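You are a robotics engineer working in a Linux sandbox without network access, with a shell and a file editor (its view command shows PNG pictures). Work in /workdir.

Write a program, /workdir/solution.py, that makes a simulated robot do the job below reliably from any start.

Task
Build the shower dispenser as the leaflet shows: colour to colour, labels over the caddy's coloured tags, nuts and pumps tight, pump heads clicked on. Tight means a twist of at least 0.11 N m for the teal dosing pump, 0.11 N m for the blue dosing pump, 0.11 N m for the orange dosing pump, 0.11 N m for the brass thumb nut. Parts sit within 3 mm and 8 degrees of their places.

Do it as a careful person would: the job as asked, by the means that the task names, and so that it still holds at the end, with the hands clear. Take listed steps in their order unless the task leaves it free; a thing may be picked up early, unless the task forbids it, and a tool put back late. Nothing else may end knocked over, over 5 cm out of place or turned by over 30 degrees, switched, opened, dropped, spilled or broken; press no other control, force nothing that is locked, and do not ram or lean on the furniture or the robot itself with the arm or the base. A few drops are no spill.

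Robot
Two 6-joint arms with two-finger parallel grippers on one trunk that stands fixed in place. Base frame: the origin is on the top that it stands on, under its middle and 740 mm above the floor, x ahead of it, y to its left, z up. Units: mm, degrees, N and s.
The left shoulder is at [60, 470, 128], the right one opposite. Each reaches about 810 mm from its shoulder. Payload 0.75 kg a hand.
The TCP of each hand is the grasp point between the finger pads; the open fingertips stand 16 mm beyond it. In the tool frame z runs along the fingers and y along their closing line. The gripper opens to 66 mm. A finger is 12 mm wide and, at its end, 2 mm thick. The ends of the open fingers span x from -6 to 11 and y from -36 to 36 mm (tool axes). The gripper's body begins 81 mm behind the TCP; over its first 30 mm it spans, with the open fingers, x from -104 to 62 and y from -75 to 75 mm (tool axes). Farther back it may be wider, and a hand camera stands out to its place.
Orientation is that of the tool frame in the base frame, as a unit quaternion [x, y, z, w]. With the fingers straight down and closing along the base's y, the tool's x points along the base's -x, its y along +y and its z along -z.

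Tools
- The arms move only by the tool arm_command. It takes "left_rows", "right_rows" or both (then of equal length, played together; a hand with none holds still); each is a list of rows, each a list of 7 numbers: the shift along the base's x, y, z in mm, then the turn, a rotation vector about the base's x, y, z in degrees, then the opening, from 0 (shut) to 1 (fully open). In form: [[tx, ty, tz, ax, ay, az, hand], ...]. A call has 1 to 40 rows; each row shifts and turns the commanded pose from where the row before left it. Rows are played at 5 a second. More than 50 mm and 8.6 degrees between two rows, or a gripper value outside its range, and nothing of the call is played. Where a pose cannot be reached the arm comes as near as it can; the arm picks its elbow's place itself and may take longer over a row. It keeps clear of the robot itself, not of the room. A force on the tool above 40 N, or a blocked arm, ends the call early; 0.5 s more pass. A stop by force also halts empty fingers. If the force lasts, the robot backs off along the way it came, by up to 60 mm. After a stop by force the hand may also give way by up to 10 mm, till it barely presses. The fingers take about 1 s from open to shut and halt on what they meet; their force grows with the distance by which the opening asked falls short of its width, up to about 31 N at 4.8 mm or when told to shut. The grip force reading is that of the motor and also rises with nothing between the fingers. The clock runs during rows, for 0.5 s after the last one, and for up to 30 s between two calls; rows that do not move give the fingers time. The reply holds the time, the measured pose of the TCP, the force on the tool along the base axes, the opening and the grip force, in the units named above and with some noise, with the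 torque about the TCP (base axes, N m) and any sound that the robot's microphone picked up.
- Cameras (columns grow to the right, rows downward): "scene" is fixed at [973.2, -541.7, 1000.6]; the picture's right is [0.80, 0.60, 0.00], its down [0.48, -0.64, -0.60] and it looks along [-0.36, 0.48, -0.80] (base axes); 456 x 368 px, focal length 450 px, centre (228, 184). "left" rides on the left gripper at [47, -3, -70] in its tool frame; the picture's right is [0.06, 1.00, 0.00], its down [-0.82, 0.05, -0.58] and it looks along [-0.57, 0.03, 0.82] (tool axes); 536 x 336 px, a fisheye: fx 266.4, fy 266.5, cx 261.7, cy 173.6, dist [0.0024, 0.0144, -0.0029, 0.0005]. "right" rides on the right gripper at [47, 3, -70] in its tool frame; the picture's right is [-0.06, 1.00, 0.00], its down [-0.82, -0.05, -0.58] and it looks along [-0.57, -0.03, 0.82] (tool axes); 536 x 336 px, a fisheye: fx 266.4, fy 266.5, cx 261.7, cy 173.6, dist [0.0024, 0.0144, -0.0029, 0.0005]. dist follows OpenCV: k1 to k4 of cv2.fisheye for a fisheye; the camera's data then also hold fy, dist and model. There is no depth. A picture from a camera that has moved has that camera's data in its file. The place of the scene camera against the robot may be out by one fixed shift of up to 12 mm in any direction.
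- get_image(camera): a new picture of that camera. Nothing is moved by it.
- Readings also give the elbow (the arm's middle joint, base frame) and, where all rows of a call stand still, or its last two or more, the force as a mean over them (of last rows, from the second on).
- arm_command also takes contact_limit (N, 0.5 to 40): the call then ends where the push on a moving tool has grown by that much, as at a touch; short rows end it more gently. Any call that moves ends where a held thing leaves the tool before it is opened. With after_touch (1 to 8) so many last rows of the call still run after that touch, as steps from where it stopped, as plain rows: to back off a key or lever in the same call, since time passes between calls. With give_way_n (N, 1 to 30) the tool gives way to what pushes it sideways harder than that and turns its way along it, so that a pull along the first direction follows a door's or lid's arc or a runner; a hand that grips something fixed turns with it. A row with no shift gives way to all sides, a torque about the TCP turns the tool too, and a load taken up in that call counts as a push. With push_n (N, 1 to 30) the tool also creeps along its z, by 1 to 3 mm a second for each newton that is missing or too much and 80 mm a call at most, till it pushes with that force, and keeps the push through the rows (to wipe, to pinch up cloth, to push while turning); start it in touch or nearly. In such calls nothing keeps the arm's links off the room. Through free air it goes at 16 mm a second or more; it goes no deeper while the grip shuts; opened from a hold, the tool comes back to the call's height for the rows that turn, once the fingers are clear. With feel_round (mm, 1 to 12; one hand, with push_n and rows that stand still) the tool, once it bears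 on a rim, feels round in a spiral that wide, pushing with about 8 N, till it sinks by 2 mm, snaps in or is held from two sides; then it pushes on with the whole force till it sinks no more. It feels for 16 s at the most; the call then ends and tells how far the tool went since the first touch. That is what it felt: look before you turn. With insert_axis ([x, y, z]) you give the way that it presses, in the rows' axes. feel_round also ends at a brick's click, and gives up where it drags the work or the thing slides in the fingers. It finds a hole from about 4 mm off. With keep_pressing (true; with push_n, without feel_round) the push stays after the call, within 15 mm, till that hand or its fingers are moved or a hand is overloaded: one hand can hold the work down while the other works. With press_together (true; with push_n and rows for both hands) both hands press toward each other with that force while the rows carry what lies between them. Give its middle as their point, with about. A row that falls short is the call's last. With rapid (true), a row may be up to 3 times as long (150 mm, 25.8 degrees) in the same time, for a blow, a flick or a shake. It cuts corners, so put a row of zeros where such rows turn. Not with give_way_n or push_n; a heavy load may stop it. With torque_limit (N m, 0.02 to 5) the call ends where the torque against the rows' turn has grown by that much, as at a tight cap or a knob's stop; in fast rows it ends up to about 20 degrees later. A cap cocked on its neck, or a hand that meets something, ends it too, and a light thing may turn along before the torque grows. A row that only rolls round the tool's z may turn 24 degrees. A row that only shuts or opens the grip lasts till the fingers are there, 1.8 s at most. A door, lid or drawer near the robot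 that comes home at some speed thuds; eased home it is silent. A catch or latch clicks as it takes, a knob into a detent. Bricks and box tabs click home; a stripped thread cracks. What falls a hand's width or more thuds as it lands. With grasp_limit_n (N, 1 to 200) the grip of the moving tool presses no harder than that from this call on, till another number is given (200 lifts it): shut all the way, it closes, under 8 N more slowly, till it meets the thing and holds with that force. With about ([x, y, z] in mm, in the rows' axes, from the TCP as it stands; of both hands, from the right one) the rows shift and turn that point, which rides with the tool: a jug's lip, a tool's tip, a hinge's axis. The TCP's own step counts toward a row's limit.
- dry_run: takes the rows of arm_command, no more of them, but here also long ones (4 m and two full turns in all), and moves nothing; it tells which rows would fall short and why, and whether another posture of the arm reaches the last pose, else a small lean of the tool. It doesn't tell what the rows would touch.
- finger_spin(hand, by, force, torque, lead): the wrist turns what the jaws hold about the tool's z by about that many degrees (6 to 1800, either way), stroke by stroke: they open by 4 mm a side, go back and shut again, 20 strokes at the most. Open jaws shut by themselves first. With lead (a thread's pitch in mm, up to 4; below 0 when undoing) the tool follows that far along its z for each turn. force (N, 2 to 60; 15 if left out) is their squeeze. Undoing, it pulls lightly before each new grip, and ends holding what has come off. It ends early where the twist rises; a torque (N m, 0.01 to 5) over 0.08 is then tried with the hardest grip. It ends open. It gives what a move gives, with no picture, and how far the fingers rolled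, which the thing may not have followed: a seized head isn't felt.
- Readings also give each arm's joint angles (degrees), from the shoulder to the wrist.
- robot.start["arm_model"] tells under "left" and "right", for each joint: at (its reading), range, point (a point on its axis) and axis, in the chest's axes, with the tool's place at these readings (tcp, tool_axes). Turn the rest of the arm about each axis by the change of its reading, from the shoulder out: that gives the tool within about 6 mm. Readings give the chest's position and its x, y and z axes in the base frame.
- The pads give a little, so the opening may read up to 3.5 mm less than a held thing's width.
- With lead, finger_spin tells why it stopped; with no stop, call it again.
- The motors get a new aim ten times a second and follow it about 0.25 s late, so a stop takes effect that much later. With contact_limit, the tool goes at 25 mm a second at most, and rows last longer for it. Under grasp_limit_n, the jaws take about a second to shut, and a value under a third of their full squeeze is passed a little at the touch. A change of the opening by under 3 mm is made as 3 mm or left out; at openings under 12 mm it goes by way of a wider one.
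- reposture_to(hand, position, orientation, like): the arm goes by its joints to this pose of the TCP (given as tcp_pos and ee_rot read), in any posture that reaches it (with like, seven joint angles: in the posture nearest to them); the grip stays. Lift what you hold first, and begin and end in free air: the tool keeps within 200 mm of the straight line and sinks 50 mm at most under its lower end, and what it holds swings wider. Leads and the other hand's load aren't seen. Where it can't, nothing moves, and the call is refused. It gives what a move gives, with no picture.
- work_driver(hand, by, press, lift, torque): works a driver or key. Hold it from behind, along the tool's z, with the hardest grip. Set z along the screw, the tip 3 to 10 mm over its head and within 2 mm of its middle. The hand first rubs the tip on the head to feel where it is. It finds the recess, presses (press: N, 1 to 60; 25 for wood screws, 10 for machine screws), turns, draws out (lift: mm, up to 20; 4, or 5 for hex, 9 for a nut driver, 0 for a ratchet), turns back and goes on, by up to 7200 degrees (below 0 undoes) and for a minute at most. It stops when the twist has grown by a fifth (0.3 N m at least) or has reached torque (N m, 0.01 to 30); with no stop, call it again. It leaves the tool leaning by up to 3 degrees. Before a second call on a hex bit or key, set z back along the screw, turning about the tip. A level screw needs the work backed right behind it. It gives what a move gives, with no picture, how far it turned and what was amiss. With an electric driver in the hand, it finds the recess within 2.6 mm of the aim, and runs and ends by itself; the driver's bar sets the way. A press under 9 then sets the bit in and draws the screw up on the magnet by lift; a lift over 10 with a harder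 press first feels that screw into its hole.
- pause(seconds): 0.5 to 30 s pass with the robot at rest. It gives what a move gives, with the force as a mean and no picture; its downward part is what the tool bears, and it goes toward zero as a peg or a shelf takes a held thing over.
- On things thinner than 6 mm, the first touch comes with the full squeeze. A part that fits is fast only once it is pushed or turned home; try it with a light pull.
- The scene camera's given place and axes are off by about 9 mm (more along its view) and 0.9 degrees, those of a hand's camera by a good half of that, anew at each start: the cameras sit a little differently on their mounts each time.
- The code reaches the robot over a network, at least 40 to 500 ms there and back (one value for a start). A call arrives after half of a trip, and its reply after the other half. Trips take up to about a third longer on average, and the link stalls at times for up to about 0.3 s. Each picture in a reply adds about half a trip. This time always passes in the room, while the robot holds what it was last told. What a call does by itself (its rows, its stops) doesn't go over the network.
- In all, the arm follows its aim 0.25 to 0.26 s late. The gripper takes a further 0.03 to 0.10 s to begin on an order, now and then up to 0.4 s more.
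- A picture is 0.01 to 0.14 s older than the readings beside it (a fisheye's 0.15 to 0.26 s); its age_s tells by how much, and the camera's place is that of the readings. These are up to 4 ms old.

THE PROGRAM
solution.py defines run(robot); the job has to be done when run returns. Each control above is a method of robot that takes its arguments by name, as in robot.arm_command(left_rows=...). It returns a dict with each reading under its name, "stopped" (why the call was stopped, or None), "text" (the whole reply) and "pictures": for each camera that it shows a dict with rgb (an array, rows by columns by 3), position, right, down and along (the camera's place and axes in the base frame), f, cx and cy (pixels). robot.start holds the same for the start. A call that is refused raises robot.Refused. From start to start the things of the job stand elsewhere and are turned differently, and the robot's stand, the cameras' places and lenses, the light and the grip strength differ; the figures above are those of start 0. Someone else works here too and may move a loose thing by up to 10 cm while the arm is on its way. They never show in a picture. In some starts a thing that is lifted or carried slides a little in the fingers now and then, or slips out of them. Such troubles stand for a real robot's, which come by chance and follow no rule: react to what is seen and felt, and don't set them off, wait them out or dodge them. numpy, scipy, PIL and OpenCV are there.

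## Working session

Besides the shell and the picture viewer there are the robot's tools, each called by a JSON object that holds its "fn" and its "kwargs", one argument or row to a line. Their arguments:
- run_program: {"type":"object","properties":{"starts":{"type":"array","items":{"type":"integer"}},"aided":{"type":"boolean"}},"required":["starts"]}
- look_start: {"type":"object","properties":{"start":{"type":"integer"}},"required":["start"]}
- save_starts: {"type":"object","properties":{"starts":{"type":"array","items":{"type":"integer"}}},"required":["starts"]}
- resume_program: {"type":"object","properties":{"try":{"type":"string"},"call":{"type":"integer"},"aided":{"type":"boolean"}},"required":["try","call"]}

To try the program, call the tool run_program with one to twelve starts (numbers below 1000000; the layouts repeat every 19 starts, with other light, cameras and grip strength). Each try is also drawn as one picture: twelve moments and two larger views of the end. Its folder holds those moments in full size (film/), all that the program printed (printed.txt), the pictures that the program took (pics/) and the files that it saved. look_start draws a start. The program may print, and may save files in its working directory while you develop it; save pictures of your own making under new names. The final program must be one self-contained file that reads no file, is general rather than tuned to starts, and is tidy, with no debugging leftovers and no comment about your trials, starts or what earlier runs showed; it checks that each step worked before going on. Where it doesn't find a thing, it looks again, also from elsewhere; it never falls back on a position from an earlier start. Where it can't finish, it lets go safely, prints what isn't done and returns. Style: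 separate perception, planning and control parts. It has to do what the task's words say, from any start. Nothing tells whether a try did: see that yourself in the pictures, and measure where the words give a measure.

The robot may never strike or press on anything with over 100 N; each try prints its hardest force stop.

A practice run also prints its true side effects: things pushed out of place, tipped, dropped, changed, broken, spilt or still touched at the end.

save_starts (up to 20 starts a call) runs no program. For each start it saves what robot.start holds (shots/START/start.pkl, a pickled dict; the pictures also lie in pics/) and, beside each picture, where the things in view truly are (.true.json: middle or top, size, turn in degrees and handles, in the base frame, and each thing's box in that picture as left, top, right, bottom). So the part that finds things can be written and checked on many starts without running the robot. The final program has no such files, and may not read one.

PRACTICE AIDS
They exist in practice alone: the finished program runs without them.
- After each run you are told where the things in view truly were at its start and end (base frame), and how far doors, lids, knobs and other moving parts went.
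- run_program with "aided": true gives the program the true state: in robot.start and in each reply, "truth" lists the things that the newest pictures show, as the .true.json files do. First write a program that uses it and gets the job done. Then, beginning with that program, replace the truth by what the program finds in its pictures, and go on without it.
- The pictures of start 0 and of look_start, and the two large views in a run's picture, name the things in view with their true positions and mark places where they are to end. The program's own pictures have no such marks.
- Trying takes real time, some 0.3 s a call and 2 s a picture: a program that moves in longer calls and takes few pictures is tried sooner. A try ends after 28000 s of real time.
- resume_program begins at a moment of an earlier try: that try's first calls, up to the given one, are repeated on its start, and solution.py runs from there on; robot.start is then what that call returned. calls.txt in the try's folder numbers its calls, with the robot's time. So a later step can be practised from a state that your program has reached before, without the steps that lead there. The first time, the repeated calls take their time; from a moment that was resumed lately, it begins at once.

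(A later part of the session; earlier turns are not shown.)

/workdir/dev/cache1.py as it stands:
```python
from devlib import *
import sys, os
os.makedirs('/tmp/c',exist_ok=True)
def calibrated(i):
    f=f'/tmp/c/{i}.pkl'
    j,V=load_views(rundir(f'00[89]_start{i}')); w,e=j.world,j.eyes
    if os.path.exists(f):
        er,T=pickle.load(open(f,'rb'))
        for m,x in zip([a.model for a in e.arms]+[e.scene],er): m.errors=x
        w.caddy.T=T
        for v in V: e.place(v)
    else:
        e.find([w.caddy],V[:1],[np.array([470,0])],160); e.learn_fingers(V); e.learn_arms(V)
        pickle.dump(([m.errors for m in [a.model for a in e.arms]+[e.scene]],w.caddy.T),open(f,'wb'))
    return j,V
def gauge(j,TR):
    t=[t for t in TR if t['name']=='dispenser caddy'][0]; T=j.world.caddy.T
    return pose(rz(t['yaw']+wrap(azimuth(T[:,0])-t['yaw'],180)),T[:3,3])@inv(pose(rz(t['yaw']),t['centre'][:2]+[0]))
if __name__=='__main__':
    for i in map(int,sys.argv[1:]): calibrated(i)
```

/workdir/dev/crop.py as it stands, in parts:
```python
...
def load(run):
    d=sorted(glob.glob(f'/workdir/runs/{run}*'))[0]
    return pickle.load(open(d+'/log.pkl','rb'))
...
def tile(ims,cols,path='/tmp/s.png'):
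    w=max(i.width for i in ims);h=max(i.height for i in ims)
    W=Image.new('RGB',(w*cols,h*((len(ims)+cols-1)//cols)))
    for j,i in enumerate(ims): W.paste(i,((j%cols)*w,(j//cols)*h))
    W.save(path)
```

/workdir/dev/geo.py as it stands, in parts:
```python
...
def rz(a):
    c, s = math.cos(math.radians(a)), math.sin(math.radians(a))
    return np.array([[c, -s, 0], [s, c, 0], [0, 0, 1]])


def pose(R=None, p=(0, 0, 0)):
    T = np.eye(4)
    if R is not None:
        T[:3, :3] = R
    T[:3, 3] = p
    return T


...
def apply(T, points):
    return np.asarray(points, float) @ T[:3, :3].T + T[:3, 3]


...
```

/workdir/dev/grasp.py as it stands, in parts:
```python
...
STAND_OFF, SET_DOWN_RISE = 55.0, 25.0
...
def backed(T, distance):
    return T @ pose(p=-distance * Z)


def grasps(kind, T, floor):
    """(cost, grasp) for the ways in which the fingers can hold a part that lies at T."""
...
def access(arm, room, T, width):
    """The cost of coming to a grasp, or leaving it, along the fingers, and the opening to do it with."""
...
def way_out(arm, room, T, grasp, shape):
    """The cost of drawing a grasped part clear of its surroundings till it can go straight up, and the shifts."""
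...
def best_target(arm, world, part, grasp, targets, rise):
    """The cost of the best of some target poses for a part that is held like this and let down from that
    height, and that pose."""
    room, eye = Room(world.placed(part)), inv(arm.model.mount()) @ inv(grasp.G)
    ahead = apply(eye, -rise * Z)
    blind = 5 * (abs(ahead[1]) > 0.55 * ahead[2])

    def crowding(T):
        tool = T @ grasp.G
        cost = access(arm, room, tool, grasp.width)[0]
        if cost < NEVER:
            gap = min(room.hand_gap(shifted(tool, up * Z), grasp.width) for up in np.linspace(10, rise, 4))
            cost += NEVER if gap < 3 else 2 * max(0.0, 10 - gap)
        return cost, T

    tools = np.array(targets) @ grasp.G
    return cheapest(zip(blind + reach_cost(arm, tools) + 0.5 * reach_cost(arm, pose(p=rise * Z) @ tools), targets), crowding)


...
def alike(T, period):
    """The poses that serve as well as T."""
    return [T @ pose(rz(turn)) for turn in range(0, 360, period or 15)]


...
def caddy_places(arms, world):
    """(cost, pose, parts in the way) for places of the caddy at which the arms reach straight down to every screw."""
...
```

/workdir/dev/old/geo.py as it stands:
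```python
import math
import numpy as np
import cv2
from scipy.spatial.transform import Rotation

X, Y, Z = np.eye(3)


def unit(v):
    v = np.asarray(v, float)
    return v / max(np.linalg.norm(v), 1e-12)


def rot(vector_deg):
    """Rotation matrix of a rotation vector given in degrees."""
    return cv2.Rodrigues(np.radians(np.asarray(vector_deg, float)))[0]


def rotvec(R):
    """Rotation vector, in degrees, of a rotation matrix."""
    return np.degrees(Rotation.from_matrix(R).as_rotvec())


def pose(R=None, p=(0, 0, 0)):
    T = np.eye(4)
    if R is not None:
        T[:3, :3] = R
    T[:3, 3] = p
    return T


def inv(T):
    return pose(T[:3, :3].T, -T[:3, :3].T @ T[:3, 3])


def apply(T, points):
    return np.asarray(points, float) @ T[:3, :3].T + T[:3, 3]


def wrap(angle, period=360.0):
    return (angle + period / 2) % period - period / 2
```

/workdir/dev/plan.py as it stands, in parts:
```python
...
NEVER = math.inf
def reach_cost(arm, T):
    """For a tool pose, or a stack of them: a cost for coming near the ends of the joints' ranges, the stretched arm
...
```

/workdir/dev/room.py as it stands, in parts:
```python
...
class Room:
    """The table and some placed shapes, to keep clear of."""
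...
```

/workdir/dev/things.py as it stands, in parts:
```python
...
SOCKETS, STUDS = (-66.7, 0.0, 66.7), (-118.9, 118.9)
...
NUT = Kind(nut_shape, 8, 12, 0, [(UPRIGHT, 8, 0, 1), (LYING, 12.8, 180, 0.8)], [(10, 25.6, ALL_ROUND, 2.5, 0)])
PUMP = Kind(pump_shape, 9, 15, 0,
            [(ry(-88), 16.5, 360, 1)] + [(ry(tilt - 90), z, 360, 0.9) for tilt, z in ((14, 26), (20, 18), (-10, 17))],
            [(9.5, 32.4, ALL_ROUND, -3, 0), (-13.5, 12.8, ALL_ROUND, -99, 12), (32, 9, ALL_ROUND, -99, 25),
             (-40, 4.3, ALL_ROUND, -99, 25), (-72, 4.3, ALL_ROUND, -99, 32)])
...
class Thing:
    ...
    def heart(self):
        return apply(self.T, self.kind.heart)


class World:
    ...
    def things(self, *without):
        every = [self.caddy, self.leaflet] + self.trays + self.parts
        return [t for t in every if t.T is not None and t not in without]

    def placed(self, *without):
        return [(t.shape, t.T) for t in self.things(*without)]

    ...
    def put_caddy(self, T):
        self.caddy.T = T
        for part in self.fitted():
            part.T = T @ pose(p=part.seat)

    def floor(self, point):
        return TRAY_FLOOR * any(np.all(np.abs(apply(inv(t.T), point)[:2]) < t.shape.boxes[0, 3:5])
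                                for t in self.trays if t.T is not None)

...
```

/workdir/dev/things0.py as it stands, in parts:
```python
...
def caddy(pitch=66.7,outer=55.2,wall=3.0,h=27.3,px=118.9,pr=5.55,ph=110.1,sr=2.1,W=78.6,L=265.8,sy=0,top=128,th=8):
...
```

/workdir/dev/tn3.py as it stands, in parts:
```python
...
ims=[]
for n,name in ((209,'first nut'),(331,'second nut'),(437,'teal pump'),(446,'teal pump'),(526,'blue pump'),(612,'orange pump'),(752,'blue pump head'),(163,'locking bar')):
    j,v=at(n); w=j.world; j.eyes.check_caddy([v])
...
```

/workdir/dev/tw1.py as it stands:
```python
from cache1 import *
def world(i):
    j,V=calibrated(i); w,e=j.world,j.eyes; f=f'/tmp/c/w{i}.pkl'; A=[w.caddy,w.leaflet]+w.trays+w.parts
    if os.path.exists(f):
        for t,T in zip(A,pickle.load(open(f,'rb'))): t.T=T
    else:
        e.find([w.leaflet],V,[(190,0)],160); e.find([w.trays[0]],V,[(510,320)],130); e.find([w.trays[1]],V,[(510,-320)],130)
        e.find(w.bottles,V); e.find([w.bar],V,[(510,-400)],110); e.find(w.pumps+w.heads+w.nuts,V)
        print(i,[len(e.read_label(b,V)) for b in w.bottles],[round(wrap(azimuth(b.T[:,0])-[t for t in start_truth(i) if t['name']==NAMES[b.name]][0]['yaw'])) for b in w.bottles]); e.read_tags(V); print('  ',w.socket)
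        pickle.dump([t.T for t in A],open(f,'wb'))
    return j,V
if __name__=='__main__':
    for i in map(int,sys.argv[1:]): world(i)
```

View /tmp/s.png

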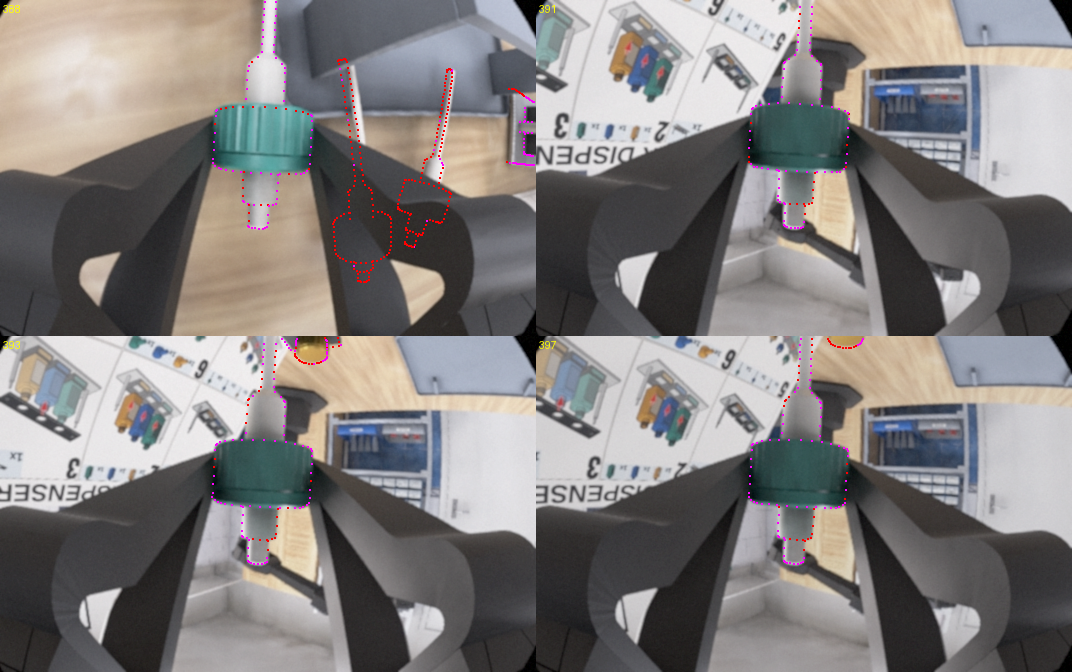

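```bash
cd /workdir/dev; cat tg1.py; ls /tmp/c | head -30; cat kin.py | head -80; cat geo.py
```

```text
from tw1 import *
def desc(c,t,t0):
    if t is None: return f'NONE'
    t=t[0]
    G=t.grasp.G; lean=angle_between(G[:3,2],-Z)*np.sign(G[2,0]+1e-9)
    return f'{t.arm.side[0]}{c:.0f}/{lean:.0f}'+('*' if len(t.way_out)>1 else '')+(f'w{t.grasp.width:.0f}' if t.grasp.width<20 else '')+('n' if t.opening-t.grasp.width<10 else '')+(f'({time.time()-t0:.0f}s)' if time.time()-t0>5 else '')
for i in map(int,sys.argv[1:]):
    j,V=world(i); w=j.world; arms=j.arms; t0=time.time()
    if w.caddy.T[1,0]<0: w.caddy.T=w.caddy.T@pose(rz(180))
    P=caddy_places(arms,w); c,T,bl=P[0]; out=f'{i} {c:.0f} {T[:2,3]} {azimuth(T[:,0]):.0f} {[b.name for b in bl]} {time.time()-t0:.0f}s'; t0=time.time()
    out+=' C:'+desc(*plan_transfer(w,w.caddy,holds(arms,w,w.caddy,0),[T],0),t0); w.put_caddy(T)
    seats=[(b,(x,0,8),40) for b,x in zip(w.bottles,SOCKETS)]+[(w.bar,(0,0,110),35)]+[(n,(x,0,124),30) for n,x in zip(w.nuts,STUDS)]+[(b,(x,0,124),100) for b,x in zip(w.pumps,SOCKETS)]+[(b,(x,0,146),35) for b,x in zip(w.heads,SOCKETS)]
    for p,seat,rise in seats:
        t0=time.time(); H=holds(arms,w,p); A=alike(T@pose(p=seat),p.kind.period); c,t=plan_transfer(w,p,H,A,rise); out+=' '+desc(c,t,t0)
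        if c>30:
            c,t=plan_staging(arms,w,p,H,A,rise,[]); out+='>'+desc(c,t,t0)+(str(t[1][:2,3].round().astype(int).tolist()).replace(' ','') if t else f'[{len(H)}]')
        if p in (w.bottles[2],w.bar,w.nuts[1],w.pumps[2]): out+=' |'
        p.seat=np.array(seat)-(8*Z if p.kind in (NUT,PUMP) else 0); w.put_caddy(T)
    print(out,flush=True)
0.pkl
1.pkl
10.pkl
11.pkl
12.pkl
13.pkl
14.pkl
15.pkl
16.pkl
17.pkl
18.pkl
2.pkl
3.pkl
4.pkl
5.pkl
6.pkl
7.pkl
8.pkl
9.pkl
w0.pkl
w1.pkl
w10.pkl
w11.pkl
w12.pkl
w13.pkl
w14.pkl
w15.pkl
w16.pkl
w17.pkl
w18.pkl
from geo import *
# ======================================================================================
# Kinematics
# ======================================================================================

SIDES = ("left", "right")
SIGN = {"left": -1.0, "right": 1.0}
SHOULDER = {"left": np.array([60.0, 470.0, 128.0]), "right": np.array([60.0, -470.0, 128.0])}
UPPER_ARM = np.array([59.5, 0.0, 300.0])
FOREARM, HAND = 300.0, 199.8
JOINT_LOW = np.array([-150.0, -90.0, 17.0, -125.0, 9.0, -173.0])
JOINT_HIGH = np.array([150.0, 69.0, 160.0, 125.0, 122.0, 173.0])
FULL_OPENING = 66.0


def chain(side, q):
    """Tool pose, joint axes and a point on each axis, for six joint angles."""
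    s, shoulder = SIGN[side], SHOULDER[side]
    turret = rz(s * q[0])
    elbow = shoulder + turret @ ry(q[1]) @ UPPER_ARM
    forearm = turret @ ry(q[1] + q[2])
    wrist = elbow + FOREARM * forearm[:, 2]
    fork = forearm @ rz(s * q[3])
    R = fork @ ry(q[4]) @ rz(s * q[5])
    axes = np.array([s * Z, turret[:, 1], turret[:, 1], s * forearm[:, 2], fork[:, 1], s * R[:, 2]])
    return pose(R, wrist + HAND * R[:, 2]), axes, np.array([shoulder, shoulder, elbow, wrist, wrist, wrist])


def fk(side, q):
    return chain(side, q)[0]


def jacobian(side, q, point=(0, 0, 0)):
    """Shift of a point on the tool (mm) and turn of the tool (degrees) for each degree of each joint."""
    T, axes, points = chain(side, q)
    return np.vstack([np.radians(np.cross(axes, apply(T, point) - points)).T, axes.T])


def weight_torques(side, q):
    """Torque (N m) that the arm's own weight puts on each joint."""
    T, axes, points = chain(side, q)
    masses = [(points[1:3].mean(0), 0.8, 2), (points[2:4].mean(0), 0.75, 3), (apply(T, (-10, 0, -120)), 0.9, 6)]
    torques = np.zeros(6)
    for centre, mass, joints in masses:
        lever = (centre - points[:joints]) / 1000
        torques[:joints] += 9.81 * mass * (lever[:, 0] * axes[:joints, 1] - lever[:, 1] * axes[:joints, 0])
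    return torques


def ik(side, T):
    """Joint angles for a tool pose, or a stack of them, with the elbow up and the wrist not flipped; not-a-number
    where it is out of reach."""
    s = SIGN[side]
    x, y, z = np.moveaxis(T[..., :3, 3] - HAND * T[..., :3, 2] - SHOULDER[side], -1, 0)
    upper, crank = length(UPPER_ARM), math.atan2(UPPER_ARM[0], UPPER_ARM[2])
    c = (x * x + y * y + z * z - upper ** 2 - FOREARM ** 2) / (2 * upper * FOREARM)
    bend = np.arccos(np.where(np.abs(c) > 1, np.nan, c))
    lean = np.arctan2(np.hypot(x, y), z) - np.arctan2(FOREARM * np.sin(bend), upper + FOREARM * c)
    heading, pitch = np.arctan2(y, x)[..., None], (lean + bend)[..., None]
    outward = np.cos(heading) * T[..., 0, :3] + np.sin(heading) * T[..., 1, :3]
    across = np.cos(heading) * T[..., 1, 2:3] - np.sin(heading) * T[..., 0, 2:3]
    under = np.cos(pitch) * outward - np.sin(pitch) * T[..., 2, :3]
    along = np.sin(pitch) * outward + np.cos(pitch) * T[..., 2, :3]
    return np.degrees(np.stack([s * heading[..., 0], lean - crank, bend + crank, s * np.arctan2(across[..., 0], under[..., 2]),
                                np.arccos(along[..., 2].clip(-1, 1)), s * np.arctan2(along[..., 1], -along[..., 0])], -1))


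def within_limits(q, margin=0.0):
    return np.all((q > JOINT_LOW + margin) & (q < JOINT_HIGH - margin), axis=-1)


def joints_near(side, T, q):
    """Joint angles that give the pose T, found from angles close to them."""
    q = np.array(q, float)
    scale = np.array([1, 1, 1, 4, 4, 4.0])
    for _ in range(4):
        J = jacobian(side, q) * scale[:, None]
        q += np.linalg.solve(J.T @ J + 0.003 * np.eye(6), J.T @ (step_between(fk(side, q), T) * scale))
    return q
import collections
import copy
import functools
import itertools
import math
import time

import cv2
import numpy as np
from scipy.spatial.transform import Rotation


class Setback(Exception):
    """A step did not go as planned."""


class Lost(Setback):
    """The thing that a step works on has to be looked for anew."""


# ======================================================================================
# Geometry (mm, degrees; a pose is a 4 x 4 matrix)
# ======================================================================================

X, Y, Z = np.eye(3)


def length(v):
    return float(np.linalg.norm(v))


def unit(v):
    return np.asarray(v, float) / max(length(v), 1e-12)


def wrap(angle, period=360.0):
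    return (angle + period / 2) % period - period / 2


def azimuth(v):
    return math.degrees(math.atan2(v[1], v[0]))


def angle_between(a, b):
    return math.degrees(math.atan2(length(np.cross(a, b)), float(np.dot(a, b))))


def rot(vector):
    return cv2.Rodrigues(np.radians(np.asarray(vector, float)))[0]


def rotvec(R):
    return np.degrees(Rotation.from_matrix(R).as_rotvec())


def rx(a):
    c, s = math.cos(math.radians(a)), math.sin(math.radians(a))
    return np.array([[1, 0, 0], [0, c, -s], [0, s, c]])


def ry(a):
    c, s = math.cos(math.radians(a)), math.sin(math.radians(a))
    return np.array([[c, 0, s], [0, 1, 0], [-s, 0, c]])


def rz(a):
    c, s = math.cos(math.radians(a)), math.sin(math.radians(a))
    return np.array([[c, -s, 0], [s, c, 0], [0, 0, 1]])


def pose(R=None, p=(0, 0, 0)):
    T = np.eye(4)
    if R is not None:
        T[:3, :3] = R
    T[:3, 3] = p
    return T


def inv(T):
    return pose(T[:3, :3].T, -T[:3, :3].T @ T[:3, 3])


def apply(T, points):
    return np.asarray(points, float) @ T[:3, :3].T + T[:3, 3]


def shifted(T, step):
    return pose(T[:3, :3], T[:3, 3] + step)


def levelled(T):
    """The upright pose on the table that is nearest to T."""
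    return pose(rz(azimuth(T[:, 0])), (T[0, 3], T[1, 3], 0))


def upright(T):
    return abs(T[2, 2]) > 0.99


def twist(x):
    """The pose that shifts by x[:3] and turns by x[3:]."""
    return pose(rot(x[3:]), x[:3])


def untwist(T):
    return np.r_[T[:3, 3], rotvec(T[:3, :3])]


def step_between(A, B):
    """Shift and turn, along the base axes, that lead from pose A to pose B."""
    return np.r_[B[:3, 3] - A[:3, 3], rotvec(B[:3, :3] @ A[:3, :3].T)]


def stepped(T, step):
    return pose(rot(step[3:]) @ T[:3, :3], T[:3, 3] + step[:3])


def grid(reach, step):
    """Symmetric values from -reach to reach, no more than step apart."""
    n = int(math.ceil(reach / step))
    return np.linspace(-reach, reach, 2 * n + 1)


def spread_about(frame, sigma):
    """Covariance of a twist, where the twists along and about the axes of a frame have these spreads."""
    R, p = frame[:3, :3], frame[:3, 3]
    root = np.block([[R, np.radians(np.cross(p, R.T)).T], [np.zeros((3, 3)), R]]) * sigma
    return root @ root.T


def precision(sigma):
    """Inverse covariance, from a covariance or from six spreads."""
    return np.linalg.inv(sigma) if np.ndim(sigma) == 2 else np.diag(1 / np.square(sigma))
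```

```bash
cd /workdir/dev; cp job.py old/job_v2.py; cp grasp.py old/grasp_v2.py; cp eyes.py old/eyes_v2.py; cp control.py old/control_v2.py; cat tw1.py; sed -i 's/blind = 5 \* (abs/blind = 40 * (abs/' grasp.py; export OMP_NUM_THREADS=1 OPENBLAS_NUM_THREADS=1; (python tg1.py 0 2 4 6 8 10 12 14 16 18 > /tmp/ga.txt 2>&1 &) ; python tg1.py 1 3 5 7 9 11 13 15 17 > /tmp/gb.txt 2>&1; sleep 45; cat /tmp/ga.txt /tmp/gb.txt | sort -n
```

```text
from cache1 import *
def world(i):
    j,V=calibrated(i); w,e=j.world,j.eyes; f=f'/tmp/c/w{i}.pkl'; A=[w.caddy,w.leaflet]+w.trays+w.parts
    if os.path.exists(f):
        for t,T in zip(A,pickle.load(open(f,'rb'))): t.T=T
    else:
        e.find([w.leaflet],V,[(190,0)],160); e.find([w.trays[0]],V,[(510,320)],130); e.find([w.trays[1]],V,[(510,-320)],130)
        e.find(w.bottles,V); e.find([w.bar],V,[(510,-400)],110); e.find(w.pumps+w.heads+w.nuts,V)
        print(i,[len(e.read_label(b,V)) for b in w.bottles],[round(wrap(azimuth(b.T[:,0])-[t for t in start_truth(i) if t['name']==NAMES[b.name]][0]['yaw'])) for b in w.bottles]); e.read_tags(V); print('  ',w.socket)
        pickle.dump([t.T for t in A],open(f,'wb'))
    return j,V
if __name__=='__main__':
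    for i in map(int,sys.argv[1:]): world(i)
0 -1 [346.  32.] 90 [] 4s C:l3/-20 r2/20 r2/20 r5/30 | r11/20 | l9/30 l3/0 | l20/60 l62/70*w9>NONE[14] NONE>l34/-110[300,351] | NONE>l10/0[500,180] l9/30 l3/0
1 5 [338. -24.] 82 [] 4s C:r7/-20 r1/10 r0/0 r2/20 | r9/0 | l12/40 l3/0 | l61/70w9>l39/-60(6s)[350,531] l21/40 NONE>l45/-100*[304,368] | NONE>l13/0[500,135] l5/20 NONE>l9/20[500,495]
2 22 [362.  24.] 98 [] 3s C:r3/-20 r1/10 r2/20 r5/30 | r11/20 | l12/40 l3/0 | NONE>l28/-110[600,504] l97/90w9>l26/100[496,127] NONE>l82/-100*w4n(5s)[300,441] | NONE>l12/0[500,135] NONE>l9/0[500,495] NONE>l10/20[450,495]
3 -3 [346.  40.] 82 [] 4s C:r3/-20 r1/10 r2/20 r7/40 | r13/-20 | l9/30 l3/0 | l42/70w9>l28/70[354,532] l51/60*w9>l42/-70*n[296,442] l52/70*w9>l38/70*[300,351] | NONE>l9/0[500,135] l3/10 l3/0
4 -4 [338.  40.] 90 [] 5s C:r6/-20 r1/10 r2/20 r5/30 | r11/20 | l21/-20* l3/0 | l20/60 l23/50n NONE>l36/-110n[496,127] | NONE>l9/0[500,135] NONE>NONE[0] l3/0
5 10 [362.  32.] 90 [] 4s C:l12/-20 r2/20 r2/20 r8/30 | r13/-20 | l9/30 l3/0 | l15/60 NONE>l62/110*w4(5s)[304,458] l42/70w9>l63/80w4n[500,126] | NONE>l11/0[500,135] l8/30 l14/30n
6 9 [330. -48.] 90 [] 5s C:r3/-20 r0/0 r0/0 r1/10 | r8/0 | l30/40 l3/0 | NONE>l51/100w13n[450,9] l74/70w9>l25/-70(5s)[496,503] l42/70>l32/100[509,135] | NONE>l15/20[450,0] NONE>l13/10[500,135] l9/-10n
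7 29 [378. -32.] 98 [] 4s C:l3/-20 r2/20 r1/10 r2/20 | r10/10 | NONE>l32/30[500,0] l3/0 | l24/60 l57/70w9n>l62/-100w4[304,413] l29/60 | NONE>l36/20[500,0] l11/20 NONE>l7/0[550,495]
8 2 [338.  32.] 98 [] 4s C:r3/-20 r2/20 r2/20 r5/30 | r11/20 | l10/30 l3/0 | NONE>NONE[0] l17/60 l23/50n | NONE>l11/0[450,90] l19/40 l3/0
9 7 [354.  32.] 98 [] 4s C:r5/-20 r2/20 r2/20 r7/30 | r13/-20 | NONE>l27/-10n[500,180] l3/0 | l43/60w9>l30/100[496,127] l48/70w9>l26/100[600,549] NONE>l33/-120[550,549] | NONE>l12/0[500,180] l3/10 NONE>l21/40n[500,540]
10 6 [346. -24.] 90 [] 4s C:r15/-20 r1/10 r1/10 r2/20 | r9/0 | l13/40 l3/0 | l27/60* l31/60>l38/60(6s)[496,127] l70/70w9>l53/80w13[496,127] | NONE>l15/0[500,135] NONE>l10/0[500,495] l14/30
11 7 [354.  24.] 90 [] 4s C:r3/-20 r1/10 r2/20 r6/30 | r13/20 | l9/30 l3/0 | NONE>NONE[0] NONE>l38/-130[600,504] l18/60 | NONE>l12/0[500,135] l31/30n>l25/30n[500,495] l9/0n
12 5 [346. -32.] 90 [] 4s C:r3/-20 r1/10 r0/0 r2/20 | r8/0 | l15/40 l13/0* | l19/60 l22/30 l41/70*>l39/70*(5s)[304,368] | NONE>l17/0[300,315] l5/20 l8/0
13 4 [354.  32.] 82 [] 4s C:r3/-20 r1/10 r2/20 r12/30 | r13/-20 | l8/30 l3/0 | l15/60 NONE>l34/-130[600,504] l28/60 | NONE>l11/0[300,270] l3/10 l3/0
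14 18 [338. -40.] 90 ['orange pump'] 4s C:r2/-10 r2/10 r0/0 r2/20 | r8/0 | l20/40 l3/0 | NONE>l36/110n[450,54] NONE>l59/-80*w4[300,306] NONE>l52/-110w13(5s)[304,368] | NONE>l14/10[450,45] NONE>l10/0[500,135] l11/0
15 2 [354.  32.] 90 [] 4s C:r3/-20 r1/10 r2/20 r6/30 | r11/20 | l9/30 l3/0 | l15/60 l27/50* NONE>l33/-120[600,504] | NONE>l11/0[500,135] NONE>l8/0[500,135] l3/0
16 10 [354. -32.] 90 [] 4s C:r3/-10 r1/10 r0/0 r2/20 | r9/0 | NONE>NONE[85] l3/0 | l43/70w9>l59/70w9[604,548] l53/70w9>l32/70[496,127] l26/40n | NONE>l15/0[500,135] NONE>l10/0[500,495] NONE>l12/30[450,495]
17 5 [362.  32.] 98 [] 4s C:r3/-20 r1/10 r2/20 r7/30 | r11/20 | l11/30 l3/0 | l59/70w9>l36/100[304,323] l19/60 l59/70w9>l37/-100[550,126] | NONE>l12/0[500,135] l3/10 l10/10
18 10 [346.  40.] 90 ['orange pump'] 4s C:r3/-20 r1/10 r2/20 r7/30 | r13/20 | l9/30 l4/10 | l22/60* l41/60w9>l34/-60[604,127] l58/70w9>l31/-100[300,306] | NONE>l10/0[500,135] NONE>NONE[0] l3/0
```

```bash
cd /workdir/dev; cat > top.py <<'E'
from tw1 import *
def topview(w,box=(230,730,-60,620),sc=0.72,title=''):
    im=Image.new('RGB',(int((box[3]-box[2])*sc),int((box[1]-box[0])*sc)),'white'); d=ImageDraw.Draw(im)
    f=lambda p:[((box[3]-y)*sc,(box[1]-x)*sc) for x,y in p[:,:2]]
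    for t in w.things():
        col={'teal':'teal','blue':'blue','orange':'orange','brass':'brown'}.get(t.paint,'gray')
        for o in t.shape.outlines:
            p=apply(t.T,o); h=cv2.convexHull(p[:,:2].astype(np.float32))[:,0]; d.polygon(f(h),outline=col)
    d.text((3,3),title,fill='black'); return im
if __name__=='__main__':
    tile([topview(world(int(i))[0].world,title=i) for i in sys.argv[1:]],3)
E
python top.py 0 4 8 11 16 18 2 5 14
```

```text
(no output)
```

View /tmp/s.png

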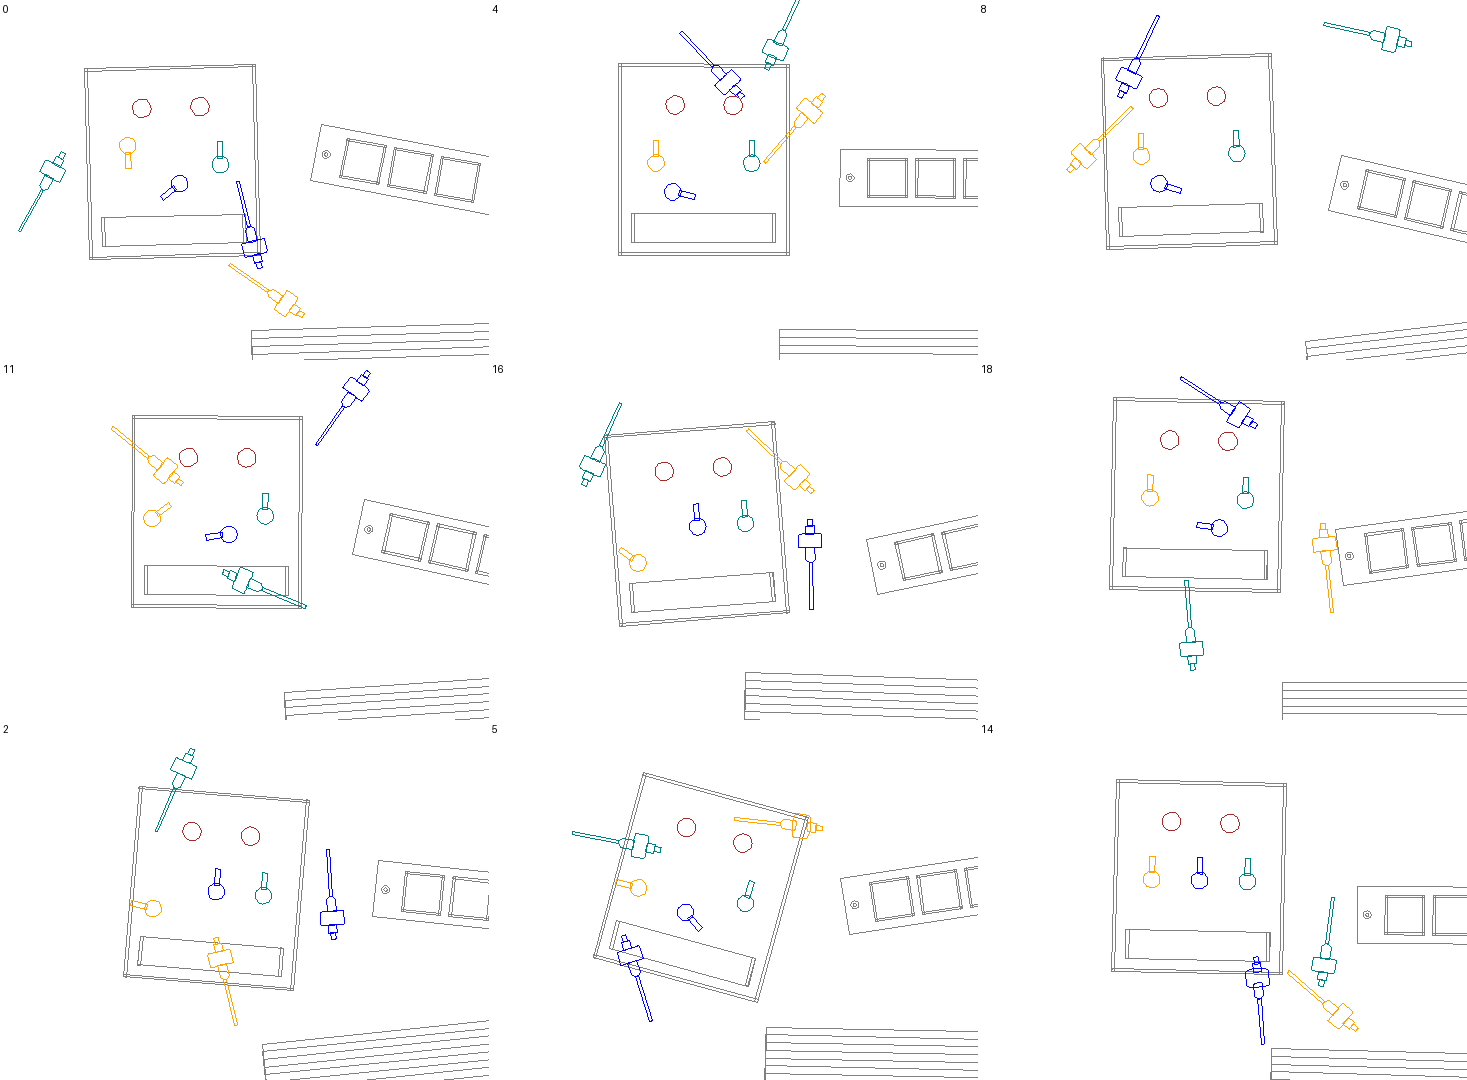

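```bash
cd /workdir/dev; cat > tg5.py <<'E'
from tw1 import *
import collections
def prep(i,name):
    j,V=world(i); w=j.world; arms=j.arms
    if w.caddy.T[1,0]<0: w.caddy.T=w.caddy.T@pose(rz(180))
    f=f'/tmp/c/T{i}.pkl'
    if not os.path.exists(f): pickle.dump(caddy_places(arms,w)[0][1],open(f,'wb'))
    T=pickle.load(open(f,'rb')); w.put_caddy(T)
    seats=[(b,(x,0,8),40) for b,x in zip(w.bottles,SOCKETS)]+[(w.bar,(0,0,110),35)]+[(n,(x,0,124),30) for n,x in zip(w.nuts,STUDS)]+[(b,(x,0,124),100) for b,x in zip(w.pumps,SOCKETS)]+[(b,(x,0,146),35) for b,x in zip(w.heads,SOCKETS)]
    for p,seat,rise in seats:
        if p.name==name: return j,p,alike(T@pose(p=seat),p.kind.period),rise
        p.seat=np.array(seat)-(8*Z if p.kind in (NUT,PUMP) else 0); w.put_caddy(T)
def why(i,name):
    j,p,A,rise=prep(i,name); w=j.world; around,withp=Room(w.placed(p)),Room(w.placed()); R=collections.Counter()
    for c,g in grasps(p.kind,p.T,w.floor(p.heart())):
        for arm in j.arms:
            T=p.T@g.G; k=(arm.side[0],g.width,round((g.G[2,3])/20))
            if reach_cost(arm,T)==NEVER: R[k+('reach',)]+=1; continue
            if reach_cost(arm,backed(T,STAND_OFF))==NEVER: R[k+('standoff',)]+=1; continue
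            if access(arm,withp,T,g.width)[0]==NEVER: R[k+('access',)]+=1; continue
            R[k+('ok' if way_out(arm,around,T,g,p.shape)[0]<NEVER else 'out',)]+=1
    print(i,name,p.T[:3,3],p.T[:3,2],{k:v for k,v in R.items() if k[0]=='l'})
if __name__=='__main__':
    for i,n in ((8,'teal pump'),(11,'teal pump'),(0,'blue pump'),(2,'orange pump'),(5,'blue pump'),(14,'blue pump')): why(i,n)
E
OMP_NUM_THREADS=1 python tg5.py
```

```text
8 teal pump [677.3  55.4  14.9] [-0.2 -1.   0. ] {('l', 32.4, 0, 'reach'): 24, ('l', 32.4, 1, 'reach'): 24, ('l', 12.8, -1, 'reach'): 63, ('l', 12.8, 0, 'reach'): 22, ('l', 9, 1, 'reach'): 40, ('l', 9, 2, 'reach'): 84, ('l', 4.3, -2, 'reach'): 103, ('l', 4.3, -3, 'reach'): 33, ('l', 4.3, -4, 'reach'): 42}
11 teal pump [420.5 274.8  20.4] [0.4 0.9 0. ] {('l', 32.4, 1, 'access'): 29, ('l', 32.4, 0, 'access'): 27, ('l', 12.8, -1, 'access'): 86, ('l', 12.8, 0, 'access'): 26, ('l', 9, 1, 'access'): 35, ('l', 9, 2, 'access'): 85, ('l', 9, 1, 'reach'): 2, ('l', 9, 2, 'reach'): 2, ('l', 4.3, -2, 'access'): 114, ('l', 4.3, -2, 'reach'): 4, ('l', 4.3, -2, 'standoff'): 6, ('l', 4.3, -4, 'access'): 54, ('l', 4.3, -4, 'standoff'): 6, ('l', 4.3, -3, 'access'): 42}
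0 blue pump [394.6 268.7  25. ] [-1.  -0.2  0.1] {('l', 32.4, 0, 'reach'): 8, ('l', 32.4, 1, 'standoff'): 2, ('l', 32.4, 0, 'standoff'): 10, ('l', 32.4, 0, 'access'): 32, ('l', 32.4, 1, 'access'): 41, ('l', 32.4, 1, 'reach'): 9, ('l', 12.8, -1, 'reach'): 22, ('l', 12.8, -1, 'standoff'): 10, ('l', 12.8, -1, 'access'): 88, ('l', 12.8, 0, 'access'): 4, ('l', 12.8, 0, 'reach'): 4, ('l', 9, 2, 'reach'): 19, ('l', 9, 2, 'standoff'): 12, ('l', 9, 2, 'access'): 97, ('l', 9, 2, 'out'): 3, ('l', 9, 2, 'ok'): 1, ('l', 4.3, -2, 'reach'): 30, ('l', 4.3, -2, 'standoff'): 10, ('l', 4.3, -2, 'access'): 89, ('l', 4.3, -1, 'reach'): 1, ('l', 4.3, -4, 'reach'): 24, ('l', 4.3, -4, 'standoff'): 10, ('l', 4.3, -4, 'ok'): 13, ('l', 4.3, -4, 'access'): 33, ('l', 4.3, -3, 'access'): 28, ('l', 4.3, -3, 'reach'): 8}
2 orange pump [390.  311.6  21.2] [1.  0.2 0. ] {('l', 32.4, 0, 'reach'): 4, ('l', 32.4, 1, 'access'): 20, ('l', 32.4, 0, 'access'): 28, ('l', 32.4, 1, 'standoff'): 7, ('l', 32.4, 1, 'reach'): 7, ('l', 12.8, -1, 'reach'): 15, ('l', 12.8, -1, 'access'): 71, ('l', 12.8, 0, 'access'): 18, ('l', 12.8, 0, 'standoff'): 2, ('l', 12.8, -1, 'standoff'): 6, ('l', 12.8, 0, 'reach'): 4, ('l', 9, 2, 'reach'): 26, ('l', 9, 2, 'access'): 69, ('l', 9, 1, 'reach'): 9, ('l', 9, 1, 'access'): 16, ('l', 9, 2, 'standoff'): 8, ('l', 4.3, -2, 'reach'): 20, ('l', 4.3, -2, 'access'): 91, ('l', 4.3, -2, 'out'): 2, ('l', 4.3, -2, 'ok'): 2, ('l', 4.3, -2, 'standoff'): 9, ('l', 4.3, -4, 'reach'): 7, ('l', 4.3, -4, 'access'): 40, ('l', 4.3, -4, 'out'): 6, ('l', 4.3, -4, 'ok'): 2, ('l', 4.3, -3, 'access'): 37, ('l', 4.3, -3, 'reach'): 4, ('l', 4.3, -3, 'standoff'): 1, ('l', 4.3, -4, 'standoff'): 3}
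5 blue pump [394.  421.4  21. ] [1.  0.3 0. ] {('l', 32.4, 0, 'reach'): 8, ('l', 32.4, 0, 'access'): 23, ('l', 32.4, 1, 'access'): 19, ('l', 32.4, 1, 'standoff'): 7, ('l', 32.4, 1, 'reach'): 5, ('l', 12.8, -1, 'reach'): 19, ('l', 12.8, -1, 'access'): 68, ('l', 12.8, -1, 'standoff'): 7, ('l', 12.8, -1, 'ok'): 1, ('l', 12.8, 0, 'access'): 17, ('l', 12.8, 0, 'standoff'): 3, ('l', 12.8, 0, 'reach'): 3, ('l', 9, 2, 'reach'): 19, ('l', 9, 2, 'access'): 65, ('l', 9, 1, 'reach'): 12, ('l', 9, 1, 'access'): 18, ('l', 9, 2, 'standoff'): 10, ('l', 4.3, -2, 'reach'): 28, ('l', 4.3, -2, 'standoff'): 6, ('l', 4.3, -2, 'ok'): 15, ('l', 4.3, -2, 'access'): 71, ('l', 4.3, -2, 'out'): 4, ('l', 4.3, -4, 'reach'): 29, ('l', 4.3, -4, 'out'): 5, ('l', 4.3, -4, 'access'): 21, ('l', 4.3, -4, 'ok'): 14, ('l', 4.3, -3, 'access'): 40, ('l', 4.3, -4, 'standoff'): 1, ('l', 4.3, -3, 'reach'): 4}
14 blue pump [363.2 230.7  24.6] [1.  0.1 0.3] {('l', 32.4, 1, 'reach'): 18, ('l', 32.4, 1, 'access'): 43, ('l', 32.4, 0, 'reach'): 8, ('l', 32.4, 0, 'access'): 32, ('l', 32.4, 1, 'standoff'): 13, ('l', 12.8, -1, 'reach'): 17, ('l', 12.8, -1, 'access'): 96, ('l', 12.8, -1, 'ok'): 5, ('l', 12.8, -1, 'standoff'): 13, ('l', 12.8, 0, 'reach'): 1, ('l', 9, 2, 'reach'): 40, ('l', 9, 2, 'access'): 94, ('l', 9, 2, 'standoff'): 10, ('l', 4.3, -2, 'access'): 89, ('l', 4.3, -2, 'reach'): 10, ('l', 4.3, -2, 'ok'): 6, ('l', 4.3, -2, 'out'): 1, ('l', 4.3, -2, 'standoff'): 6}
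```

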